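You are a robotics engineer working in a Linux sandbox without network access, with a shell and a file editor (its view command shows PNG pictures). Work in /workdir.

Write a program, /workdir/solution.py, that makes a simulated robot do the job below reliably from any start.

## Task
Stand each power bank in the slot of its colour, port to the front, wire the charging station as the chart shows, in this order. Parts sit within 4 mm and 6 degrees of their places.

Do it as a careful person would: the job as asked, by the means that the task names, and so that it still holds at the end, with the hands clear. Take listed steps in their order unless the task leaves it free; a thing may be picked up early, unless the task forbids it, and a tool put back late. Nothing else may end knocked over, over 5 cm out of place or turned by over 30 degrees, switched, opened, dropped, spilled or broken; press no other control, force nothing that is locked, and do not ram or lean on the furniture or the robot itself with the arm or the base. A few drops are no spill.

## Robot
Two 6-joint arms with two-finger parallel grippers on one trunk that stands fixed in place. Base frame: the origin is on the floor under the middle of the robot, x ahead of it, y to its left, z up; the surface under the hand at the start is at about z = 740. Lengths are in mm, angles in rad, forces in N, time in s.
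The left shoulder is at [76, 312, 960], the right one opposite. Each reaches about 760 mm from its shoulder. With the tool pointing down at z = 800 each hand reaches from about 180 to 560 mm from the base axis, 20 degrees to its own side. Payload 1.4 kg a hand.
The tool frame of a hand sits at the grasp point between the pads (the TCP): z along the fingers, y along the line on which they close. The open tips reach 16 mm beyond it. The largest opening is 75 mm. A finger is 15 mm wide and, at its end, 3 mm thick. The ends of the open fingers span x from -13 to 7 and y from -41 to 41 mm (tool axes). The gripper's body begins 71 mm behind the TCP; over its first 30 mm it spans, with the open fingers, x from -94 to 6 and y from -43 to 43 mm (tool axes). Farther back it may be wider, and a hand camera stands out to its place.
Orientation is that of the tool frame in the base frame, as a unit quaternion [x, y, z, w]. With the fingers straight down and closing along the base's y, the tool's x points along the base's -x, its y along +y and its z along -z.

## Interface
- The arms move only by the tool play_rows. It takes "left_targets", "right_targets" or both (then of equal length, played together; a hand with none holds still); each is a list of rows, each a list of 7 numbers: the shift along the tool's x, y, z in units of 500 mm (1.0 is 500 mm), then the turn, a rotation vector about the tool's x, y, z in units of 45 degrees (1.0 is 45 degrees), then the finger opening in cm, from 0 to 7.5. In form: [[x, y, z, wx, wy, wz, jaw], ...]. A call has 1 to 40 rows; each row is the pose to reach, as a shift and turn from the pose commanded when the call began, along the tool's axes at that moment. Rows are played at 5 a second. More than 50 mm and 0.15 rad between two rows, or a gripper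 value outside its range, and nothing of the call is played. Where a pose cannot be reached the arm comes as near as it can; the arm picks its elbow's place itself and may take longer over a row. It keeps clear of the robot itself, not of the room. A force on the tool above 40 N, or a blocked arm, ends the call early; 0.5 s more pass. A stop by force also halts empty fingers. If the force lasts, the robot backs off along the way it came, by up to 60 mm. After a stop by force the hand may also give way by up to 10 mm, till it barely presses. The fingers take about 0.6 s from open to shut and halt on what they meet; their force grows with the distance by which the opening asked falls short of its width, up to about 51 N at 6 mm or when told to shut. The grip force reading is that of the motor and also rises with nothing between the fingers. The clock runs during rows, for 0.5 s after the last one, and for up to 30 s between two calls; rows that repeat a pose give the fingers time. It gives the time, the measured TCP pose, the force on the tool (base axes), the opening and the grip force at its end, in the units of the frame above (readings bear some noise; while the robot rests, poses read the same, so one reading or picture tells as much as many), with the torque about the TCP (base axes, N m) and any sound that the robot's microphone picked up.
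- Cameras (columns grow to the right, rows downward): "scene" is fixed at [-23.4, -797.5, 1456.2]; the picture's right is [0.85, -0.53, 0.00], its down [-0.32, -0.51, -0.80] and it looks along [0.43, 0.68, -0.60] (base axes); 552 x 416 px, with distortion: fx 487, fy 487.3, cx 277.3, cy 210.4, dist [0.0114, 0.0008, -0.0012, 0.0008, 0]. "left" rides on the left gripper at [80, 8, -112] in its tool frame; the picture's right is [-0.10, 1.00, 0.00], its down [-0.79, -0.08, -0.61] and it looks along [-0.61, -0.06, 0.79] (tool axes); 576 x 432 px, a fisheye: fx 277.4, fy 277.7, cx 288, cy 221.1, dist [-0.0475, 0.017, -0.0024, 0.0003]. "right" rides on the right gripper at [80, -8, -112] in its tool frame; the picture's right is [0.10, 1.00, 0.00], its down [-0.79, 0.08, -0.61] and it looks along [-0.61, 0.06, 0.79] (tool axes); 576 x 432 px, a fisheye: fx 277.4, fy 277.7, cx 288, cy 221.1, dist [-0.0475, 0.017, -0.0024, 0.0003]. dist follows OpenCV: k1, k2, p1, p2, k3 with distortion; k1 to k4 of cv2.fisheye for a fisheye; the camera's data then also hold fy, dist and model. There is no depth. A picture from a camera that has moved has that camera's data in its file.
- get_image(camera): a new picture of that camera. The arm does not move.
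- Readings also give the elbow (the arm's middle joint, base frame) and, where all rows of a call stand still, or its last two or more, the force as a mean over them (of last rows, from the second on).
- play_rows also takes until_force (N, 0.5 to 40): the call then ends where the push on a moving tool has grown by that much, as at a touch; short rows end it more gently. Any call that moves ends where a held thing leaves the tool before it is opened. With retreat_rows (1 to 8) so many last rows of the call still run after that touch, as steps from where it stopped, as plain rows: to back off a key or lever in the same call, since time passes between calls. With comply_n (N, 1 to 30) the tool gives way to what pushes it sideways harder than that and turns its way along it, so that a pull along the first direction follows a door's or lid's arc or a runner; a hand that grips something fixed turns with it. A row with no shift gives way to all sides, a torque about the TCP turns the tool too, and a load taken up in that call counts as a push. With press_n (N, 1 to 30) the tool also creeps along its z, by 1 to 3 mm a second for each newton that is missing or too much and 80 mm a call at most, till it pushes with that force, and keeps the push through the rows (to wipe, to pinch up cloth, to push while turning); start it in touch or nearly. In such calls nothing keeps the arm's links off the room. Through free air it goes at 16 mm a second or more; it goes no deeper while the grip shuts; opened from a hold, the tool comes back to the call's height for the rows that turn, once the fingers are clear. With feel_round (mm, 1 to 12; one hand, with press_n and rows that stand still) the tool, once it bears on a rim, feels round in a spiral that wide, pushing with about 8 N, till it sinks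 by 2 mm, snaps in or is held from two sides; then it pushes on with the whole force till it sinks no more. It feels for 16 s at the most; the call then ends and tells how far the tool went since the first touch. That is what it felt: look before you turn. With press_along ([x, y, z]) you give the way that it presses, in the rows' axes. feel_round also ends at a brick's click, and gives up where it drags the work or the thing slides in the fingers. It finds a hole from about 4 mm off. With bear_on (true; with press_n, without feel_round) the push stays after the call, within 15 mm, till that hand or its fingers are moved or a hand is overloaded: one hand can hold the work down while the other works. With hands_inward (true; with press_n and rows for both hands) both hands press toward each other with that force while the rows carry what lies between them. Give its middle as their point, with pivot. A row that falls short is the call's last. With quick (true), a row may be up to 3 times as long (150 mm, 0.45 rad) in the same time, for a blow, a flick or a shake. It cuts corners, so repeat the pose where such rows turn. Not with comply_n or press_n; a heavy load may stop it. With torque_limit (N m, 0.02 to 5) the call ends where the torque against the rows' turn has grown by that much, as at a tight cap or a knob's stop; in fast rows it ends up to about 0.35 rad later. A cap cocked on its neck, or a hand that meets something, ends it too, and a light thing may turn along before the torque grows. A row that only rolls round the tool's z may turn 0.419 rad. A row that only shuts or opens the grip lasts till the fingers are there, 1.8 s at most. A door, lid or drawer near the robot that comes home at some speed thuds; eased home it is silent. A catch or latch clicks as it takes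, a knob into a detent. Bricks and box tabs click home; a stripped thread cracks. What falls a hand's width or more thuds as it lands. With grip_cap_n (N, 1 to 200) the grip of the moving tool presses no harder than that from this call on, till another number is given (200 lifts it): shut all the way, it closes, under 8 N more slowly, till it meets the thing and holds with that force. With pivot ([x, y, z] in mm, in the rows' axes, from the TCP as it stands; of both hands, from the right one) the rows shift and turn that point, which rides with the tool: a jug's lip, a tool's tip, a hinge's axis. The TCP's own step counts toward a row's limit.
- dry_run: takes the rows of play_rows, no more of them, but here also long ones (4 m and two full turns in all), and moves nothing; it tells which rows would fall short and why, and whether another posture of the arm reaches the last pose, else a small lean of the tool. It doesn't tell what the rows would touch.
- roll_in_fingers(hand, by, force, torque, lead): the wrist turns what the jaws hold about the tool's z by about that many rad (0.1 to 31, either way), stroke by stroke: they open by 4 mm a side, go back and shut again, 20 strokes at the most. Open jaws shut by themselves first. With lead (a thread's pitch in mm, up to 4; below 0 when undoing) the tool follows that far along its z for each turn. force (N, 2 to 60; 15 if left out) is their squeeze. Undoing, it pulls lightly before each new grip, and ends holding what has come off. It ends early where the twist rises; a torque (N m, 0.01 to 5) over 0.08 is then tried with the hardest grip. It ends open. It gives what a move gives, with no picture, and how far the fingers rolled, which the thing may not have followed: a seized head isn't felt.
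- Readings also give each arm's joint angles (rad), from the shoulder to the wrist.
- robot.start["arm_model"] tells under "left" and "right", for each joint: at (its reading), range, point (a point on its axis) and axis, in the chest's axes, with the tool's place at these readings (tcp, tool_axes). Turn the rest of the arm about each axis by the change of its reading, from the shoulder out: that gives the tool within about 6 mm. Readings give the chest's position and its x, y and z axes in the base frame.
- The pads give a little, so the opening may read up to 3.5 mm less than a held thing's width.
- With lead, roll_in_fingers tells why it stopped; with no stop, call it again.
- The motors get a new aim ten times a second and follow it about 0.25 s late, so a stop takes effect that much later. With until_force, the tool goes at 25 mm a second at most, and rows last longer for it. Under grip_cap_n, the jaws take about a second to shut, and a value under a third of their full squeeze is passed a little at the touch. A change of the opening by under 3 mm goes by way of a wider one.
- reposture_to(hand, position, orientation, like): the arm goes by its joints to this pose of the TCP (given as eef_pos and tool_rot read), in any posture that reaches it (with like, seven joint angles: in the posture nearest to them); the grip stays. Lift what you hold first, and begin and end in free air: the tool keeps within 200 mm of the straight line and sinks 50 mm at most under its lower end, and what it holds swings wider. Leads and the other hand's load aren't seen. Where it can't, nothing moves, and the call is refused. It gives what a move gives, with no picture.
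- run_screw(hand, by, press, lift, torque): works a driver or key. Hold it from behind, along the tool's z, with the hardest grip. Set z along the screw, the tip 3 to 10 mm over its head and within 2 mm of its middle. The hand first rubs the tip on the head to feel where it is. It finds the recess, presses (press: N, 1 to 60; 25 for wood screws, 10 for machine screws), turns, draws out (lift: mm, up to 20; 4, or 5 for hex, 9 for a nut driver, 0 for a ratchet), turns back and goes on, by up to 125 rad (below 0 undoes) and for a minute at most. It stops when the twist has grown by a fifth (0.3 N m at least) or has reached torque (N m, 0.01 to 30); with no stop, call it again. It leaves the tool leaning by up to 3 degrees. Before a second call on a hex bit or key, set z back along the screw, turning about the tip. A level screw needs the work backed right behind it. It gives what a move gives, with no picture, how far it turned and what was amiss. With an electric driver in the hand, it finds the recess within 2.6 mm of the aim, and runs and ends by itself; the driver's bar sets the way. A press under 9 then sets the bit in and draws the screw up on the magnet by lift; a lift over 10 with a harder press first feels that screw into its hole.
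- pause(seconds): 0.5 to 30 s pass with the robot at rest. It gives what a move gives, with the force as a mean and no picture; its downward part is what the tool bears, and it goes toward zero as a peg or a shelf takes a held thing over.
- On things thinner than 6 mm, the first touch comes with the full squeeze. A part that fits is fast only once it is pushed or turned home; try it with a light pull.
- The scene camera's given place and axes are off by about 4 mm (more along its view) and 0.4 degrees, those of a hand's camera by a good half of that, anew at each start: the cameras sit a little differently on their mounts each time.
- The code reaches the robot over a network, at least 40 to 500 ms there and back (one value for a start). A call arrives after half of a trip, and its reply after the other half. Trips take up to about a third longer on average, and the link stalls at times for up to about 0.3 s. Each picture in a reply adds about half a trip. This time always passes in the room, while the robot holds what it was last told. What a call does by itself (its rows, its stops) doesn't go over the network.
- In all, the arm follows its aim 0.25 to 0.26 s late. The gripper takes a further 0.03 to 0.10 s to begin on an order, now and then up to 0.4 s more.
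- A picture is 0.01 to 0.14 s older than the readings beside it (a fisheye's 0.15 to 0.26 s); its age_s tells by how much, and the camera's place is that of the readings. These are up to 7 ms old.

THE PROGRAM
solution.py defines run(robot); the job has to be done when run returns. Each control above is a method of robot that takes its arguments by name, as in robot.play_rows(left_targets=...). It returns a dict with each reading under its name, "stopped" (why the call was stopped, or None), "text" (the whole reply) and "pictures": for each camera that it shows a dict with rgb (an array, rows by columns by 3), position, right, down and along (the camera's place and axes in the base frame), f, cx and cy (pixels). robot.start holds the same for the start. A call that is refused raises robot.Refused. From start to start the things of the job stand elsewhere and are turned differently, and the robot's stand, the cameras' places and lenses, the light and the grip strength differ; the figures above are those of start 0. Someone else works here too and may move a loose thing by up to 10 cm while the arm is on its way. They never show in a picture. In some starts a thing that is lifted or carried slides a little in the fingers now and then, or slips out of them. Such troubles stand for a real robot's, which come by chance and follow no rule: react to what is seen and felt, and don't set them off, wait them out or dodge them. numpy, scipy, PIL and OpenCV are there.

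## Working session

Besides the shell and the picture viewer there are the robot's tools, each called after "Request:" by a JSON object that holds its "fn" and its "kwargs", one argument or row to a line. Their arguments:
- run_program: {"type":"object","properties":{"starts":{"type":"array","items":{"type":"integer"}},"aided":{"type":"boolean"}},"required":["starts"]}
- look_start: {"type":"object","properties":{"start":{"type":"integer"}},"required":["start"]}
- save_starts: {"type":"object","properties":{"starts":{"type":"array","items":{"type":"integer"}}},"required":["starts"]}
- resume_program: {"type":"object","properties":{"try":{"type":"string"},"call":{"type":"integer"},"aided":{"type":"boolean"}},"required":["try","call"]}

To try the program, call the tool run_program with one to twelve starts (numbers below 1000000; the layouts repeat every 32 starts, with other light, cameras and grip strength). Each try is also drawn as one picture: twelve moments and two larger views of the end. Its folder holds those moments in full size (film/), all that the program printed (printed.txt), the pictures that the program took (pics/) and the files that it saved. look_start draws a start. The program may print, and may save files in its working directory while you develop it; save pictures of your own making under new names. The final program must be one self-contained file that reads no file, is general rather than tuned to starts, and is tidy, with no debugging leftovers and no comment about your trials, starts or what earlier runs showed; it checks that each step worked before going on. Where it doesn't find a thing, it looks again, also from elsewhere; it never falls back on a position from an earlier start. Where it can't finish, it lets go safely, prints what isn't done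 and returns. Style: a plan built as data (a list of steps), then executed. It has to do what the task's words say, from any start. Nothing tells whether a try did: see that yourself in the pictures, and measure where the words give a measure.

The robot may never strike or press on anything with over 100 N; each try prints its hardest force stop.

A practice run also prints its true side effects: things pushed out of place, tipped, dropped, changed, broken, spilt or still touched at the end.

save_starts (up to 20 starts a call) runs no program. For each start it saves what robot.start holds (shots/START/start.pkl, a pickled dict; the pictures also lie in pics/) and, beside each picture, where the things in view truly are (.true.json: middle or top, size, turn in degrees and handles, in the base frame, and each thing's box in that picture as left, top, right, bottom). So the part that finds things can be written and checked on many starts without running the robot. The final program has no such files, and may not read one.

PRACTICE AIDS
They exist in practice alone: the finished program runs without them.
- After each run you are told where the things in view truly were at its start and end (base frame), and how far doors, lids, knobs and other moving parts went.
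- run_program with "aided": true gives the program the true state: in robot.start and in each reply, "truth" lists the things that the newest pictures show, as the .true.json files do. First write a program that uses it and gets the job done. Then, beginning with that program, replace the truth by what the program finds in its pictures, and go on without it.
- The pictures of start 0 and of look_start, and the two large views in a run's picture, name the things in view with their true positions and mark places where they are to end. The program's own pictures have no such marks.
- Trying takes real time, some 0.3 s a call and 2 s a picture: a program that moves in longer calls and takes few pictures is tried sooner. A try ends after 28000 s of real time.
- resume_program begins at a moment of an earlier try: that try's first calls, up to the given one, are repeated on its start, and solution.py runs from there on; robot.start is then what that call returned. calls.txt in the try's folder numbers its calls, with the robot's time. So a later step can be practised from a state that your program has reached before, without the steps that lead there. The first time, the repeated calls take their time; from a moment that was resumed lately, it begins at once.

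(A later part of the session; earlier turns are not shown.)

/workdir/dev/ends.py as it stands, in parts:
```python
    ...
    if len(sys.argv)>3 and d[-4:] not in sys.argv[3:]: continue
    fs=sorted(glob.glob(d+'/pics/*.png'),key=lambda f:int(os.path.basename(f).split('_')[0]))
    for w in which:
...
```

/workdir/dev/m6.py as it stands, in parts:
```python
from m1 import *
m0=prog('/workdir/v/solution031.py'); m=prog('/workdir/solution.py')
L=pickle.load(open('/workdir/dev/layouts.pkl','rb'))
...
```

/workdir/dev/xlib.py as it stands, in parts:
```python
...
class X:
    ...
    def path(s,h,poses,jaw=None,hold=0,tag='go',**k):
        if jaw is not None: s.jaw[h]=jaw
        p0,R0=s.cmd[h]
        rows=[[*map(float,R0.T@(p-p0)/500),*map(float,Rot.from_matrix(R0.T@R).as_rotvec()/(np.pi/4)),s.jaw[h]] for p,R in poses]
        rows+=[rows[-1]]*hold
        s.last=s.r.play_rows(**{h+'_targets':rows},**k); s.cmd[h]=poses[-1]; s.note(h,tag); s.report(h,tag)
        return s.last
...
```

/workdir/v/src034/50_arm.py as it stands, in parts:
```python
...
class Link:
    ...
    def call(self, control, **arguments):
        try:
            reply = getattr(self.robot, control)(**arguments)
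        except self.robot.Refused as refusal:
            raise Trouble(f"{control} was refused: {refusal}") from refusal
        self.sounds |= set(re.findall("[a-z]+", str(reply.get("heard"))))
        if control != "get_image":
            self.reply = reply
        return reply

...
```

Request:
{"fn": "run_program", "kwargs": {
  "starts": [1175,1207,1152,1153,1154,1155,1157,1158,1165,1168,1182,1162]
}}

```text
start 1175: the program ran to its end; ended at 734 s after 294 calls; force stops 0; side effects: none; picture: runs/034_start1175/film.png
truly, at the start (base frame, mm): power bank middle [517.0, 297.0, 768.0], turned -78.0 degrees; power bank middle [491.0, 418.0, 768.0], turned 102.0 degrees; power bank middle [538.0, 210.0, 768.0], turned -98.0 degrees; red lead middle [303.0, 258.0, 742.0]; large plug middle [332.0, 163.0, 744.0], turned -152.0 degrees; small plug middle [367.0, 183.0, 744.0], turned -152.0 degrees; green lead middle [397.0, -547.0, 743.0]; large plug middle [462.0, -470.0, 745.0], turned -29.0 degrees; small plug middle [423.0, -452.0, 744.0], turned -27.0 degrees; blue lead middle [676.0, 350.0, 742.0]; large plug middle [635.0, 259.0, 744.0], turned 167.0 degrees; small plug middle [674.0, 251.0, 744.0], turned 167.0 degrees; yellow lead middle [470.0, -480.0, 742.0]; large plug middle [466.0, -381.0, 744.0], turned 14.0 degrees; small plug middle [428.0, -392.0, 744.0], turned 13.0 degrees; black lead middle [726.0, -454.0, 742.0]
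truly, at the end (base frame, mm): power bank middle [561.0, 158.0, 774.0], turned -89.0 degrees; power bank middle [560.0, 109.0, 774.0], turned -90.0 degrees; power bank middle [561.0, 62.0, 774.0], turned -90.0 degrees; red lead middle [411.0, 69.0, 757.0]; large plug middle [497.0, -14.0, 772.0], turned -90.0 degrees; small plug middle [496.0, 157.0, 774.0], turned -89.0 degrees; green lead middle [409.0, 30.0, 757.0]; large plug middle [497.0, -52.0, 772.0], turned -90.0 degrees; small plug middle [496.0, 109.0, 774.0], turned -90.0 degrees; blue lead middle [408.0, -17.0, 755.0]; large plug middle [497.0, -90.0, 772.0], turned -91.0 degrees; small plug middle [496.0, 62.0, 774.0], turned -90.0 degrees; yellow lead middle [465.0, -200.0, 753.0]; large plug middle [497.0, -128.0, 772.0], turned -90.0 degrees; small plug middle [496.0, -255.0, 772.0], turned -90.0 degrees; black lead middle [415.0, -255.0, 753.0]

start 1207: the program ran to its end; ended at 692 s after 297 calls; force stops 0; side effects: none; picture: runs/034_start1207/film.png
truly, at the start (base frame, mm): power bank middle [517.0, 297.0, 768.0], turned -78.0 degrees; power bank middle [491.0, 418.0, 768.0], turned 102.0 degrees; power bank middle [538.0, 210.0, 768.0], turned -98.0 degrees; red lead middle [303.0, 258.0, 742.0]; large plug middle [332.0, 163.0, 744.0], turned -152.0 degrees; small plug middle [367.0, 183.0, 744.0], turned -152.0 degrees; green lead middle [397.0, -547.0, 743.0]; large plug middle [462.0, -470.0, 745.0], turned -29.0 degrees; small plug middle [423.0, -452.0, 744.0], turned -27.0 degrees; blue lead middle [676.0, 350.0, 742.0]; large plug middle [635.0, 259.0, 744.0], turned 167.0 degrees; small plug middle [674.0, 251.0, 744.0], turned 167.0 degrees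; yellow lead middle [470.0, -480.0, 742.0]; large plug middle [466.0, -381.0, 744.0], turned 14.0 degrees; small plug middle [428.0, -392.0, 744.0], turned 13.0 degrees; black lead middle [726.0, -454.0, 742.0]
truly, at the end (base frame, mm): power bank middle [560.0, 158.0, 774.0], turned -89.0 degrees; power bank middle [561.0, 109.0, 774.0], turned -90.0 degrees; power bank middle [561.0, 62.0, 774.0], turned -89.0 degrees; red lead middle [411.0, 70.0, 757.0]; large plug middle [497.0, -14.0, 772.0], turned -90.0 degrees; small plug middle [496.0, 157.0, 774.0], turned -89.0 degrees; green lead middle [410.0, 29.0, 757.0]; large plug middle [497.0, -52.0, 772.0], turned -90.0 degrees; small plug middle [497.0, 109.0, 774.0], turned -90.0 degrees; blue lead middle [408.0, -18.0, 755.0]; large plug middle [497.0, -90.0, 772.0], turned -90.0 degrees; small plug middle [497.0, 61.0, 774.0], turned -89.0 degrees; yellow lead middle [465.0, -203.0, 753.0]; large plug middle [497.0, -128.0, 772.0], turned -90.0 degrees; small plug middle [496.0, -255.0, 772.0], turned -90.0 degrees; black lead middle [415.0, -255.0, 753.0]
Trouble: no way to get at the black round plug.

start 1152: the program ran to its end; ended at 776 s after 299 calls; force stops 1, the hardest at 40 N; side effects: none; picture: runs/034_start1152/film.png
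truly, at the start (base frame, mm): power bank middle [499.0, 347.0, 768.0], turned -74.0 degrees; power bank middle [460.0, 429.0, 768.0], turned 89.0 degrees; power bank middle [503.0, 289.0, 768.0], turned -94.0 degrees; red lead middle [358.0, 272.0, 742.0]; large plug middle [298.0, 192.0, 744.0], turned 155.0 degrees; small plug middle [334.0, 176.0, 744.0], turned 155.0 degrees; green lead middle [248.0, -351.0, 742.0]; large plug middle [303.0, -268.0, 744.0], turned -22.0 degrees; small plug middle [266.0, -254.0, 744.0], turned -22.0 degrees; blue lead middle [591.0, 350.0, 742.0]; large plug middle [610.0, 252.0, 744.0], turned -157.0 degrees; small plug middle [647.0, 269.0, 744.0], turned -157.0 degrees; yellow lead middle [488.0, -461.0, 742.0]; large plug middle [516.0, -366.0, 744.0], turned -5.0 degrees; small plug middle [476.0, -364.0, 744.0], turned -5.0 degrees; black lead middle [606.0, -523.0, 742.0]
truly, at the end (base frame, mm): power bank middle [511.0, 208.0, 774.0], turned -89.0 degrees; power bank middle [511.0, 159.0, 774.0], turned -90.0 degrees; power bank middle [510.0, 111.0, 774.0], turned -90.0 degrees; red lead middle [361.0, 119.0, 757.0]; large plug middle [447.0, 36.0, 772.0], turned -90.0 degrees; small plug middle [447.0, 207.0, 774.0], turned -89.0 degrees; green lead middle [360.0, 80.0, 757.0]; large plug middle [447.0, -2.0, 772.0], turned -90.0 degrees; small plug middle [446.0, 159.0, 774.0], turned -89.0 degrees; blue lead middle [358.0, 32.0, 755.0]; large plug middle [447.0, -40.0, 772.0], turned -90.0 degrees; small plug middle [445.0, 111.0, 774.0], turned -90.0 degrees; yellow lead middle [415.0, -152.0, 753.0]; large plug middle [447.0, -78.0, 772.0], turned -90.0 degrees; small plug middle [446.0, -205.0, 772.0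], turned -90.0 degrees; black lead middle [364.0, -204.0, 753.0]
Trouble: stopped in row 1 (right hand): the force on the tool passed its limit at 40 N (the readings are from after the stop); the commanded pose is now the measured one.

start 1153: the program ran to its end; ended at 691 s after 289 calls; force stops 0; side effects: none; picture: runs/034_start1153/film.png
truly, at the start (base frame, mm): power bank middle [520.0, 439.0, 768.0], turned -103.0 degrees; power bank middle [519.0, 520.0, 768.0], turned 112.0 degrees; power bank middle [505.0, 364.0, 768.0], turned -97.0 degrees; red lead middle [361.0, 365.0, 742.0]; large plug middle [347.0, 267.0, 744.0], turned -176.0 degrees; small plug middle [387.0, 270.0, 744.0], turned -176.0 degrees; green lead middle [372.0, -278.0, 742.0]; large plug middle [397.0, -181.0, 744.0], turned -3.0 degrees; small plug middle [357.0, -181.0, 744.0], turned -3.0 degrees; blue lead middle [623.0, 432.0, 742.0]; large plug middle [624.0, 332.0, 744.0], turned -168.0 degrees; small plug middle [662.0, 341.0, 744.0], turned -168.0 degrees; yellow lead middle [474.0, -352.0, 742.0]; large plug middle [492.0, -254.0, 744.0], turned 1.0 degrees; small plug middle [452.0, -256.0, 744.0], turned 1.0 degrees; black lead middle [594.0, -393.0, 742.0]
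truly, at the end (base frame, mm): power bank middle [510.0, 308.0, 774.0], turned -89.0 degrees; power bank middle [510.0, 260.0, 774.0], turned -90.0 degrees; power bank middle [510.0, 212.0, 774.0], turned -90.0 degrees; red lead middle [361.0, 220.0, 757.0]; large plug middle [447.0, 136.0, 772.0], turned -90.0 degrees; small plug middle [446.0, 308.0, 774.0], turned -89.0 degrees; green lead middle [359.0, 180.0, 757.0]; large plug middle [447.0, 98.0, 772.0], turned -90.0 degrees; small plug middle [446.0, 259.0, 774.0], turned -89.0 degrees; blue lead middle [359.0, 131.0, 755.0]; large plug middle [447.0, 60.0, 772.0], turned -90.0 degrees; small plug middle [446.0, 212.0, 774.0], turned -90.0 degrees; yellow lead middle [416.0, -54.0, 753.0]; large plug middle [447.0, 22.0, 772.0], turned -90.0 degrees; small plug middle [446.0, -105.0, 772.0], turned -90.0 degrees; black lead middle [364.0, -105.0, 753.0]

start 1154: the program ran to its end; ended at 841 s after 323 calls; force stops 0; side effects: none; picture: runs/034_start1154/film.png
truly, at the start (base frame, mm): power bank middle [474.0, 491.0, 768.0], turned -73.0 degrees; power bank middle [515.0, 616.0, 768.0], turned 173.0 degrees; power bank middle [479.0, 431.0, 768.0], turned -99.0 degrees; red lead middle [252.0, 470.0, 742.0]; large plug middle [277.0, 373.0, 744.0], turned -154.0 degrees; small plug middle [312.0, 392.0, 744.0], turned -154.0 degrees; green lead middle [257.0, -310.0, 742.0]; large plug middle [334.0, -247.0, 744.0], turned -39.0 degrees; small plug middle [302.0, -222.0, 744.0], turned -39.0 degrees; blue lead middle [626.0, 399.0, 742.0]; large plug middle [643.0, 300.0, 744.0], turned -159.0 degrees; small plug middle [680.0, 316.0, 744.0], turned -159.0 degrees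; yellow lead middle [431.0, -195.0, 742.0]; large plug middle [419.0, -96.0, 744.0], turned 19.0 degrees; small plug middle [381.0, -110.0, 744.0], turned 19.0 degrees; black lead middle [696.0, -222.0, 742.0]
truly, at the end (base frame, mm): power bank middle [510.0, 358.0, 774.0], turned -89.0 degrees; power bank middle [511.0, 309.0, 774.0], turned -90.0 degrees; power bank middle [511.0, 262.0, 774.0], turned -90.0 degrees; red lead middle [361.0, 269.0, 757.0]; large plug middle [447.0, 186.0, 772.0], turned -90.0 degrees; green lead middle [360.0, 230.0, 757.0]; large plug middle [447.0, 148.0, 772.0], turned -90.0 degrees; blue lead middle [359.0, 181.0, 755.0]; large plug middle [447.0, 110.0, 772.0], turned -90.0 degrees; small plug middle [447.0, 261.0, 774.0], turned -90.0 degrees; yellow lead middle [416.0, -7.0, 753.0]; large plug middle [447.0, 72.0, 772.0], turned -89.0 degrees; small plug middle [446.0, -55.0, 772.0], turned -90.0 degrees; black lead middle [379.0, -66.0, 752.0]; round plug middle [447.0, 34.0, 772.0], turned -90.0 degrees; round plug middle [447.0, -152.0, 772.0], turned -90.0 degrees

start 1155: the program ran to its end; ended at 811 s after 355 calls; force stops 0; side effects: none; picture: runs/034_start1155/film.png
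truly, at the start (base frame, mm): power bank middle [475.0, 386.0, 768.0], turned -94.0 degrees; power bank middle [517.0, 510.0, 768.0], turned -124.0 degrees; power bank middle [504.0, 335.0, 768.0], turned -79.0 degrees; red lead middle [336.0, 284.0, 742.0]; large plug middle [330.0, 184.0, 744.0], turned -172.0 degrees; small plug middle [369.0, 191.0, 744.0], turned -172.0 degrees; green lead middle [267.0, -424.0, 742.0]; large plug middle [338.0, -355.0, 744.0], turned -35.0 degrees; small plug middle [305.0, -333.0, 744.0], turned -35.0 degrees; blue lead middle [681.0, 377.0, 742.0]; large plug middle [616.0, 300.0, 744.0], turned 151.0 degrees; small plug middle [652.0, 282.0, 744.0], turned 151.0 degrees; yellow lead middle [489.0, -429.0, 742.0]; large plug middle [491.0, -330.0, 744.0], turned 10.0 degrees; small plug middle [452.0, -338.0, 744.0], turned 10.0 degrees; black lead middle [610.0, -462.0, 742.0]
truly, at the end (base frame, mm): power bank middle [510.0, 258.0, 774.0], turned -89.0 degrees; power bank middle [511.0, 210.0, 774.0], turned -90.0 degrees; power bank middle [511.0, 162.0, 774.0], turned -90.0 degrees; red lead middle [361.0, 170.0, 757.0]; large plug middle [447.0, 86.0, 772.0], turned -90.0 degrees; small plug middle [446.0, 257.0, 774.0], turned -89.0 degrees; green lead middle [360.0, 131.0, 758.0]; large plug middle [447.0, 48.0, 772.0], turned -90.0 degrees; small plug middle [447.0, 210.0, 774.0], turned -90.0 degrees; blue lead middle [358.0, 82.0, 755.0]; large plug middle [447.0, 10.0, 772.0], turned -89.0 degrees; small plug middle [446.0, 162.0, 774.0], turned -90.0 degrees; yellow lead middle [415.0, -101.0, 752.0]; large plug middle [447.0, -28.0, 772.0], turned -90.0 degrees; small plug middle [446.0, -155.0, 772.0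], turned -90.0 degrees; black lead middle [364.0, -155.0, 752.0]
Trouble: stopped in row 9 (left hand): the held thing left the tool; the commanded pose is now the measured one.

start 1157: the program ran to its end; ended at 702 s after 306 calls; force stops 0; side effects: none; picture: runs/034_start1157/film.png
truly, at the start (base frame, mm): power bank middle [488.0, 346.0, 768.0], turned -97.0 degrees; power bank middle [513.0, 437.0, 768.0], turned 150.0 degrees; power bank middle [374.0, 173.0, 768.0], turned -87.0 degrees; red lead middle [403.0, 352.0, 742.0]; large plug middle [395.0, 253.0, 744.0], turned -173.0 degrees; small plug middle [435.0, 259.0, 744.0], turned -173.0 degrees; green lead middle [318.0, -471.0, 742.0]; large plug middle [375.0, -389.0, 744.0], turned -24.0 degrees; small plug middle [338.0, -375.0, 744.0], turned -24.0 degrees; blue lead middle [600.0, 343.0, 742.0]; large plug middle [522.0, 280.0, 744.0], turned 141.0 degrees; small plug middle [554.0, 256.0, 744.0], turned 141.0 degrees; yellow lead middle [402.0, -411.0, 742.0]; large plug middle [449.0, -323.0, 744.0], turned -16.0 degrees; small plug middle [410.0, -313.0, 744.0], turned -17.0 degrees; black lead middle [678.0, -464.0, 742.0]
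truly, at the end (base frame, mm): power bank middle [510.0, 208.0, 774.0], turned -89.0 degrees; power bank middle [511.0, 160.0, 774.0], turned -90.0 degrees; power bank middle [511.0, 113.0, 774.0], turned -90.0 degrees; red lead middle [361.0, 120.0, 756.0]; large plug middle [447.0, 36.0, 772.0], turned -90.0 degrees; small plug middle [446.0, 207.0, 774.0], turned -89.0 degrees; green lead middle [360.0, 81.0, 757.0]; large plug middle [447.0, -2.0, 772.0], turned -90.0 degrees; small plug middle [447.0, 160.0, 774.0], turned -90.0 degrees; blue lead middle [359.0, 32.0, 755.0]; large plug middle [447.0, -40.0, 772.0], turned -90.0 degrees; small plug middle [447.0, 112.0, 774.0], turned -90.0 degrees; yellow lead middle [368.0, -142.0, 755.0]; large plug middle [447.0, -78.0, 772.0], turned -90.0 degrees; small plug middle [446.0, -205.0, 772.0], turned -90.0 degrees; black lead middle [381.0, -218.0, 754.0]

start 1158: the program ran to its end; ended at 857 s after 362 calls; force stops 0; side effects: none; picture: runs/034_start1158/film.png
truly, at the start (base frame, mm): power bank middle [550.0, 331.0, 768.0], turned -92.0 degrees; power bank middle [551.0, 414.0, 768.0], turned -173.0 degrees; power bank middle [442.0, 181.0, 768.0], turned -80.0 degrees; red lead middle [303.0, 308.0, 742.0]; large plug middle [323.0, 210.0, 744.0], turned -157.0 degrees; small plug middle [359.0, 227.0, 744.0], turned -157.0 degrees; green lead middle [395.0, -409.0, 742.0]; large plug middle [449.0, -325.0, 744.0], turned -22.0 degrees; small plug middle [412.0, -312.0, 744.0], turned -22.0 degrees; blue lead middle [664.0, 291.0, 742.0]; large plug middle [648.0, 192.0, 744.0], turned -177.0 degrees; small plug middle [688.0, 195.0, 744.0], turned -177.0 degrees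; yellow lead middle [569.0, -502.0, 745.0]; large plug middle [562.0, -403.0, 745.0], turned 14.0 degrees; small plug middle [524.0, -415.0, 745.0], turned 15.0 degrees; black lead middle [600.0, -492.0, 743.0]
truly, at the end (base frame, mm): power bank middle [561.0, 207.0, 774.0], turned -90.0 degrees; power bank middle [561.0, 160.0, 774.0], turned -90.0 degrees; power bank middle [560.0, 112.0, 774.0], turned -89.0 degrees; red lead middle [411.0, 119.0, 756.0]; large plug middle [497.0, 36.0, 772.0], turned -90.0 degrees; small plug middle [496.0, 207.0, 774.0], turned -89.0 degrees; green lead middle [410.0, 81.0, 757.0]; large plug middle [497.0, -2.0, 772.0], turned -90.0 degrees; small plug middle [497.0, 160.0, 774.0], turned -89.0 degrees; blue lead middle [408.0, 42.0, 757.0]; large plug middle [497.0, -40.0, 772.0], turned -90.0 degrees; small plug middle [496.0, 111.0, 774.0], turned -89.0 degrees; yellow lead middle [450.0, -147.0, 753.0]; large plug middle [497.0, -78.0, 772.0], turned -90.0 degrees; small plug middle [496.0, -205.0, 772.0], turned -90.0 degrees; black lead middle [412.0, -210.0, 758.0]

start 1165: the program ran to its end; ended at 803 s after 304 calls; force stops 0; side effects: none; picture: runs/034_start1165/film.png
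truly, at the start (base frame, mm): power bank middle [531.0, 464.0, 768.0], turned -78.0 degrees; power bank middle [574.0, 592.0, 768.0], turned -139.0 degrees; power bank middle [404.0, 249.0, 768.0], turned 88.0 degrees; red lead middle [371.0, 427.0, 742.0]; large plug middle [375.0, 327.0, 744.0], turned -166.0 degrees; small plug middle [414.0, 338.0, 744.0], turned -166.0 degrees; green lead middle [391.0, -322.0, 742.0]; large plug middle [468.0, -259.0, 744.0], turned -39.0 degrees; small plug middle [436.0, -234.0, 744.0], turned -39.0 degrees; blue lead middle [707.0, 474.0, 742.0]; large plug middle [704.0, 375.0, 744.0], turned -170.0 degrees; yellow lead middle [542.0, -374.0, 742.0]; large plug middle [565.0, -278.0, 744.0], turned -2.0 degrees; small plug middle [525.0, -277.0, 744.0], turned -2.0 degrees; black lead middle [764.0, -362.0, 742.0]; round plug middle [762.0, -262.0, 745.0], turned 13.0 degrees
truly, at the end (base frame, mm): power bank middle [561.0, 308.0, 774.0], turned -89.0 degrees; power bank middle [560.0, 260.0, 774.0], turned -90.0 degrees; power bank middle [561.0, 212.0, 774.0], turned -90.0 degrees; red lead middle [411.0, 220.0, 756.0]; large plug middle [497.0, 136.0, 772.0], turned -90.0 degrees; small plug middle [496.0, 307.0, 773.0], turned -89.0 degrees; green lead middle [409.0, 181.0, 757.0]; large plug middle [497.0, 98.0, 772.0], turned -90.0 degrees; small plug middle [496.0, 259.0, 774.0], turned -90.0 degrees; blue lead middle [409.0, 132.0, 755.0]; large plug middle [497.0, 60.0, 773.0], turned -90.0 degrees; small plug middle [497.0, 212.0, 773.0], turned -89.0 degrees; yellow lead middle [463.0, -51.0, 752.0]; large plug middle [497.0, 22.0, 772.0], turned -90.0 degrees; small plug middle [496.0, -105.0, 772.0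], turned -90.0 degrees; black lead middle [414.0, -105.0, 752.0]

start 1168: the program ran to its end; ended at 708 s after 323 calls; force stops 0; side effects: none; picture: runs/034_start1168/film.png
truly, at the start (base frame, mm): power bank middle [544.0, 492.0, 768.0], turned -84.0 degrees; power bank middle [536.0, 602.0, 768.0], turned 112.0 degrees; power bank middle [534.0, 422.0, 768.0], turned -82.0 degrees; red lead middle [421.0, 519.0, 742.0]; large plug middle [376.0, 430.0, 744.0], turned 165.0 degrees; small plug middle [415.0, 421.0, 744.0], turned 165.0 degrees; green lead middle [345.0, -251.0, 742.0]; large plug middle [418.0, -184.0, 744.0], turned -36.0 degrees; small plug middle [384.0, -161.0, 744.0], turned -36.0 degrees; blue lead middle [681.0, 505.0, 742.0]; large plug middle [667.0, 407.0, 744.0], turned -177.0 degrees; small plug middle [707.0, 410.0, 744.0], turned -177.0 degrees; yellow lead middle [488.0, -218.0, 742.0]; large plug middle [501.0, -120.0, 744.0], turned 4.0 degrees; small plug middle [461.0, -124.0, 744.0], turned 4.0 degrees; black lead middle [740.0, -288.0, 742.0]
truly, at the end (base frame, mm): power bank middle [561.0, 358.0, 774.0], turned -89.0 degrees; power bank middle [560.0, 310.0, 774.0], turned -90.0 degrees; power bank middle [561.0, 262.0, 774.0], turned -89.0 degrees; red lead middle [411.0, 270.0, 757.0]; large plug middle [497.0, 186.0, 772.0], turned -90.0 degrees; small plug middle [497.0, 357.0, 774.0], turned -89.0 degrees; green lead middle [410.0, 231.0, 758.0]; large plug middle [497.0, 148.0, 772.0], turned -90.0 degrees; small plug middle [496.0, 310.0, 774.0], turned -90.0 degrees; blue lead middle [409.0, 181.0, 755.0]; large plug middle [497.0, 110.0, 772.0], turned -90.0 degrees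; small plug middle [497.0, 261.0, 774.0], turned -89.0 degrees; yellow lead middle [417.0, 8.0, 756.0]; large plug middle [497.0, 72.0, 772.0], turned -90.0 degrees; small plug middle [496.0, -55.0, 772.0], turned -90.0 degrees; black lead middle [414.0, -55.0, 755.0]

start 1182: the program ran to its end; ended at 741 s after 315 calls; force stops 0; side effects: none; picture: runs/034_start1182/film.png
truly, at the start (base frame, mm): power bank middle [529.0, 386.0, 768.0], turned -93.0 degrees; power bank middle [551.0, 488.0, 768.0], turned 26.0 degrees; power bank middle [428.0, 245.0, 768.0], turned -71.0 degrees; red lead middle [476.0, 368.0, 742.0]; large plug middle [501.0, 329.0, 744.0], turned 156.0 degrees; small plug middle [538.0, 314.0, 744.0], turned 156.0 degrees; green lead middle [332.0, -394.0, 742.0]; large plug middle [398.0, -319.0, 744.0], turned -30.0 degrees; small plug middle [363.0, -300.0, 744.0], turned -30.0 degrees; blue lead middle [744.0, 407.0, 742.0]; large plug middle [722.0, 310.0, 744.0], turned 179.0 degrees; small plug middle [762.0, 311.0, 744.0], turned 179.0 degrees; yellow lead middle [532.0, -469.0, 743.0]; large plug middle [537.0, -371.0, 745.0], turned 8.0 degrees; small plug middle [500.0, -376.0, 744.0], turned 9.0 degrees; black lead middle [565.0, -446.0, 743.0]
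truly, at the end (base frame, mm): power bank middle [561.0, 258.0, 774.0], turned -90.0 degrees; power bank middle [560.0, 210.0, 774.0], turned -90.0 degrees; power bank middle [561.0, 162.0, 774.0], turned -89.0 degrees; red lead middle [422.0, 149.0, 757.0]; large plug middle [497.0, 86.0, 772.0], turned -90.0 degrees; small plug middle [496.0, 258.0, 774.0], turned -90.0 degrees; green lead middle [410.0, 131.0, 757.0]; large plug middle [497.0, 48.0, 772.0], turned -90.0 degrees; small plug middle [496.0, 210.0, 774.0], turned -90.0 degrees; blue lead middle [409.0, 82.0, 755.0]; large plug middle [497.0, 10.0, 772.0], turned -90.0 degrees; small plug middle [497.0, 161.0, 774.0], turned -89.0 degrees; yellow lead middle [465.0, -101.0, 752.0]; large plug middle [497.0, -28.0, 772.0], turned -90.0 degrees; small plug middle [496.0, -155.0, 772.0], turned -90.0 degrees; black lead middle [414.0, -155.0, 753.0]

start 1162: the program ran to its end; ended at 646 s after 292 calls; force stops 0; side effects: none; picture: runs/034_start1162/film.png
truly, at the start (base frame, mm): power bank middle [470.0, 447.0, 768.0], turned -84.0 degrees; power bank middle [515.0, 533.0, 768.0], turned -110.0 degrees; power bank middle [481.0, 355.0, 768.0], turned -90.0 degrees; red lead middle [268.0, 368.0, 742.0]; large plug middle [311.0, 278.0, 744.0], turned -143.0 degrees; small plug middle [342.0, 304.0, 744.0], turned -143.0 degrees; green lead middle [428.0, -318.0, 742.0]; large plug middle [408.0, -218.0, 744.0], turned 33.0 degrees; small plug middle [375.0, -241.0, 744.0], turned 33.0 degrees; blue lead middle [712.0, 439.0, 742.0]; large plug middle [701.0, 340.0, 744.0], turned -175.0 degrees; small plug middle [740.0, 345.0, 744.0], turned -175.0 degrees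; yellow lead middle [490.0, -370.0, 742.0]; large plug middle [493.0, -271.0, 744.0], turned 10.0 degrees; small plug middle [454.0, -279.0, 744.0], turned 10.0 degrees; black lead middle [609.0, -366.0, 742.0]
truly, at the end (base frame, mm): power bank middle [511.0, 308.0, 774.0], turned -89.0 degrees; power bank middle [511.0, 260.0, 774.0], turned -90.0 degrees; power bank middle [511.0, 212.0, 774.0], turned -90.0 degrees; red lead middle [361.0, 220.0, 757.0]; large plug middle [447.0, 136.0, 772.0], turned -90.0 degrees; green lead middle [360.0, 186.0, 758.0]; large plug middle [447.0, 98.0, 772.0], turned -90.0 degrees; small plug middle [446.0, 260.0, 774.0], turned -90.0 degrees; blue lead middle [359.0, 132.0, 755.0]; large plug middle [447.0, 60.0, 772.0], turned -90.0 degrees; small plug middle [446.0, 211.0, 774.0], turned -89.0 degrees; yellow lead middle [415.0, -53.0, 753.0]; large plug middle [447.0, 22.0, 772.0], turned -90.0 degrees; small plug middle [446.0, -105.0, 772.0], turned -90.0 degrees; black lead middle [364.0, -105.0, 753.0]; round plug middle [447.0, -202.0, 772.0], turned -90.0 degrees
```

```bash
cd /workdir && cat > dev/ends2.py <<'EOF'
# ends2.py RUN starts... : the inspection pictures (the trailing run of looks) of these starts, one row each
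import sys,glob,cv2,numpy as np,os
run=int(sys.argv[1]); rows=[]
for s in sys.argv[2:]:
    d=f'/workdir/runs/{run:03d}_start{s}'
    fs=sorted(glob.glob(d+'/pics/*.png'),key=lambda f:int(os.path.basename(f).split('_')[0]))
    calls=[l.split()[-1] for l in open(d+'/calls.txt') if l[0].isdigit()]
    n=0; gap=0
    for c in calls[::-1]:
        if c=='get_image': n+=1; gap=0
        else:
            gap+=1
            if gap>3 and n: break
    sel=fs[-n:]; sel=[sel[int(round(i))] for i in np.linspace(0,n-1,5)]
    ims=[]
    for f in sel:
        im=cv2.imread(f)[::-1,::-1][200:410,138:478].copy()
        cv2.putText(im,f'{s} {os.path.basename(f)[:-4]} /{n}',(2,15),0,.5,(0,255,255)); ims.append(im)
    rows.append(np.hstack(ims))
cv2.imwrite('/workdir/v/'+os.environ.get('O','a')+'.png',np.vstack(rows))
EOF
O=a python3 dev/ends2.py 34 1175 1207 1152 1153 1154 1155; O=b python3 dev/ends2.py 34 1157 1158 1165 1168 1182 1162
```

```text
(no output)
```

View /workdir/v/a.png

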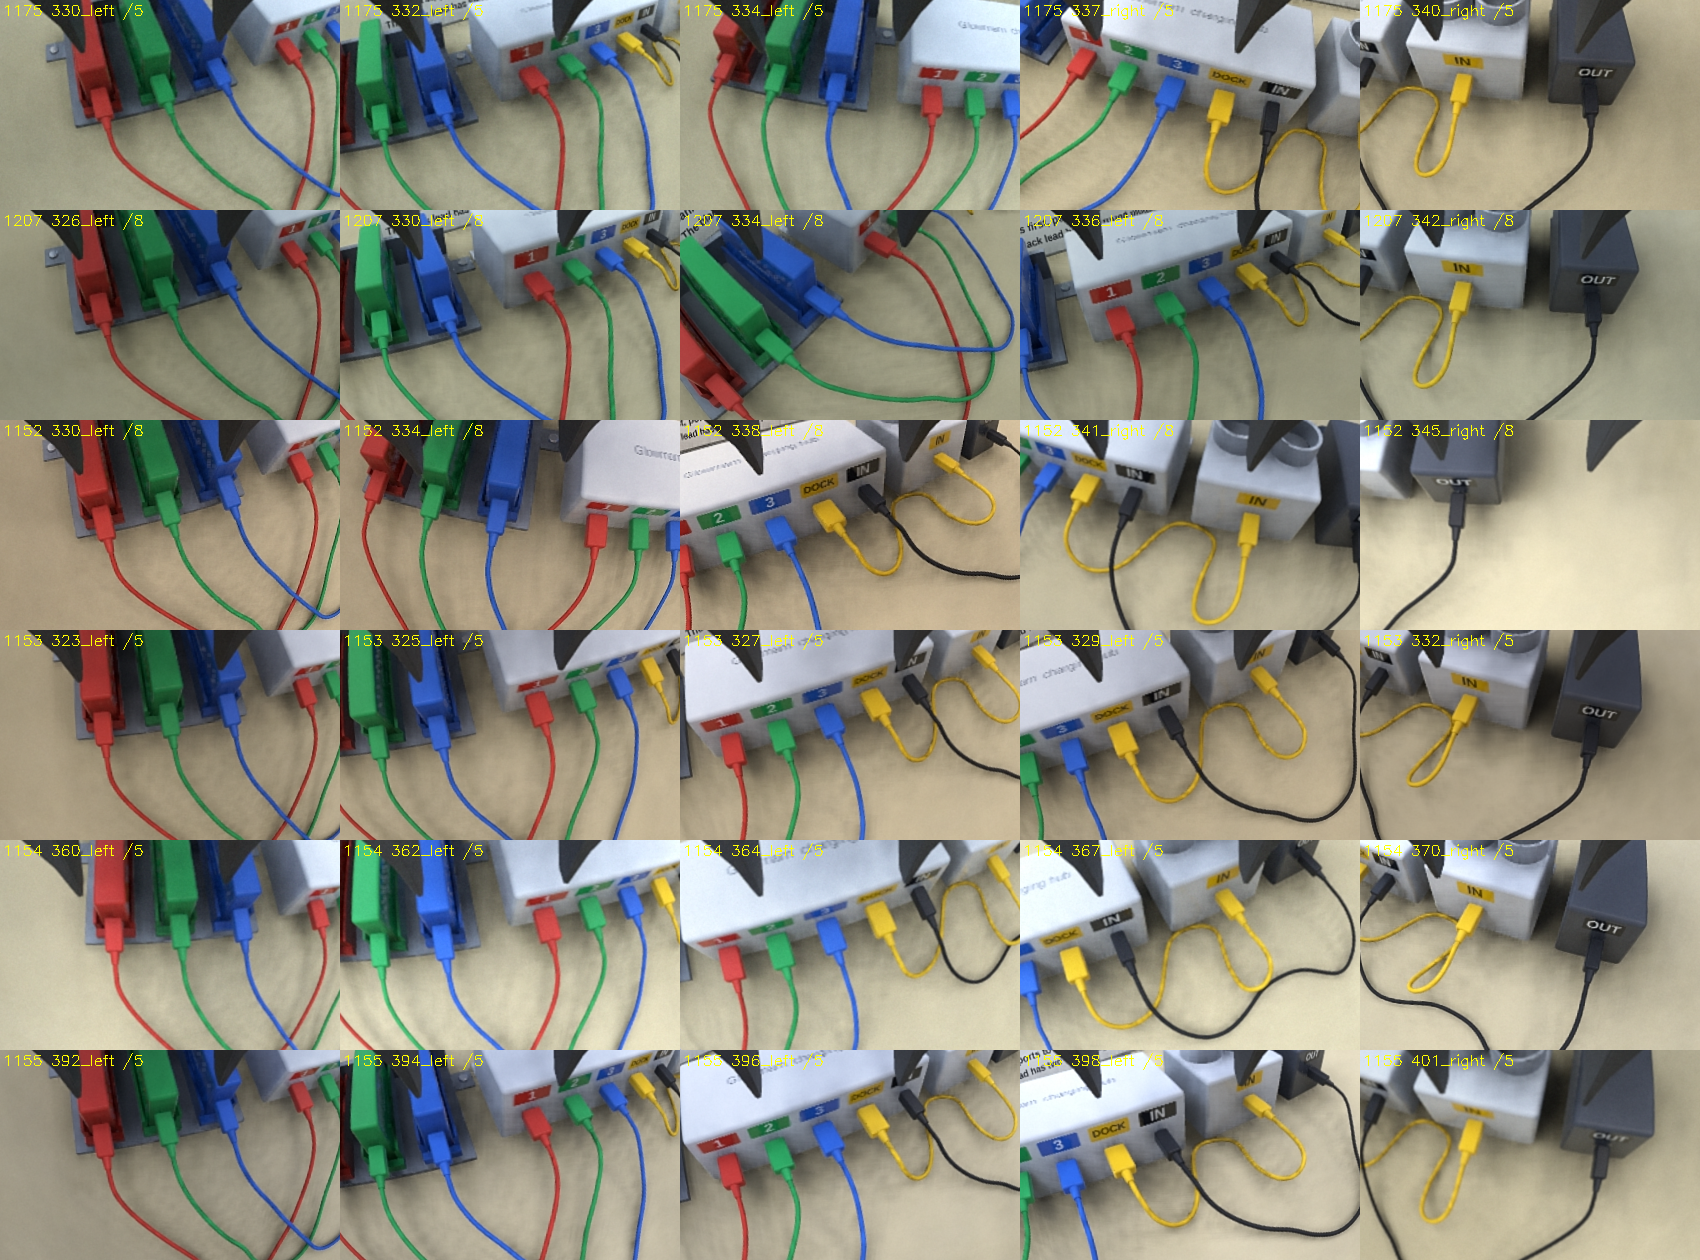

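View /workdir/v/b.png

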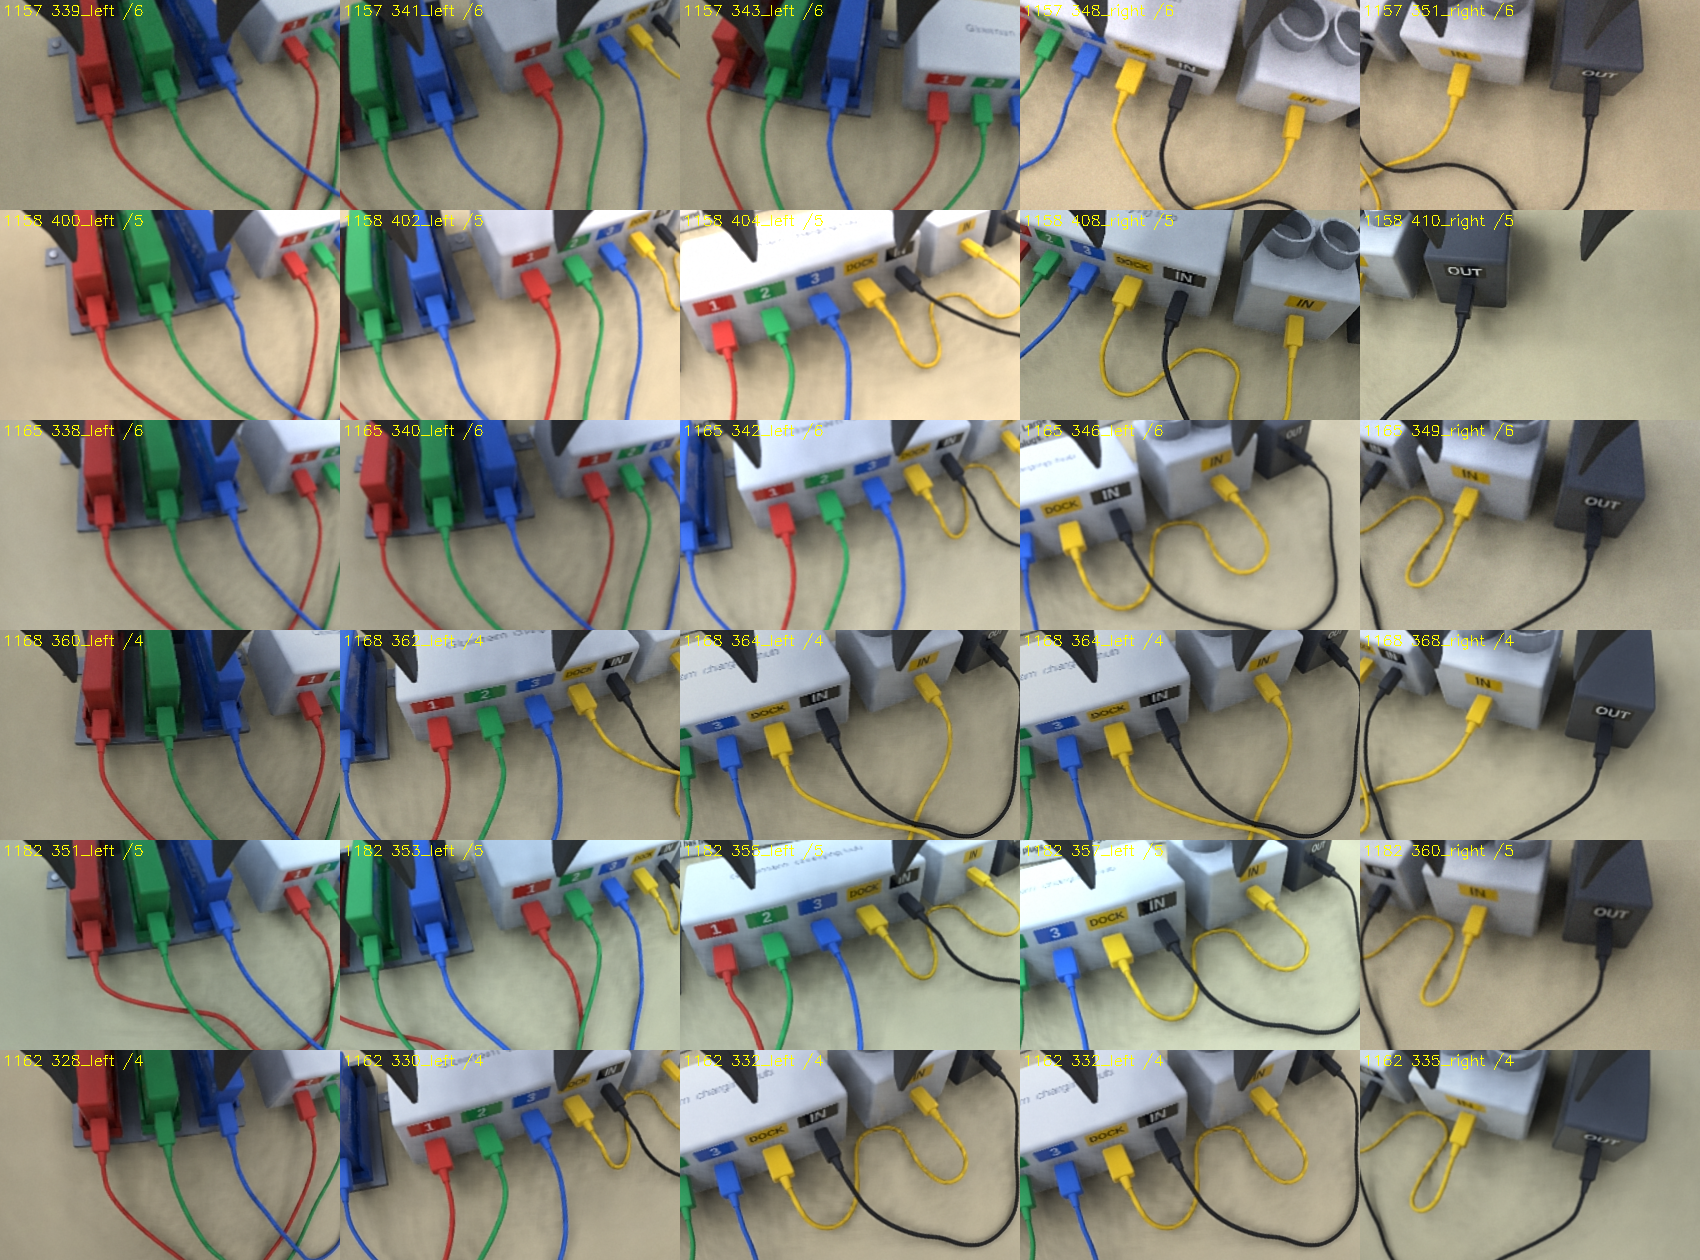

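```bash
cd /workdir; cmp solution.py v/solution034.py && echo same; wc -l solution.py; python3 -m py_compile solution.py && echo ok; grep -n -i -E "open\(|truth|pickle|imwrite|\.save\(|start [0-9]|run 0" solution.py | head; cat dev/ends2.py | head -60
```

```text
same
2566 solution.py
ok
# ends2.py RUN starts... : the inspection pictures (the trailing run of looks) of these starts, one row each
import sys,glob,cv2,numpy as np,os
run=int(sys.argv[1]); rows=[]
for s in sys.argv[2:]:
    d=f'/workdir/runs/{run:03d}_start{s}'
    fs=sorted(glob.glob(d+'/pics/*.png'),key=lambda f:int(os.path.basename(f).split('_')[0]))
    calls=[l.split()[-1] for l in open(d+'/calls.txt') if l[0].isdigit()]
    n=0; gap=0
    for c in calls[::-1]:
        if c=='get_image': n+=1; gap=0
        else:
            gap+=1
            if gap>3 and n: break
    sel=fs[-n:]; sel=[sel[int(round(i))] for i in np.linspace(0,n-1,5)]
    ims=[]
    for f in sel:
        im=cv2.imread(f)[::-1,::-1][200:410,138:478].copy()
        cv2.putText(im,f'{s} {os.path.basename(f)[:-4]} /{n}',(2,15),0,.5,(0,255,255)); ims.append(im)
    rows.append(np.hstack(ims))
cv2.imwrite('/workdir/v/'+os.environ.get('O','a')+'.png',np.vstack(rows))
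```

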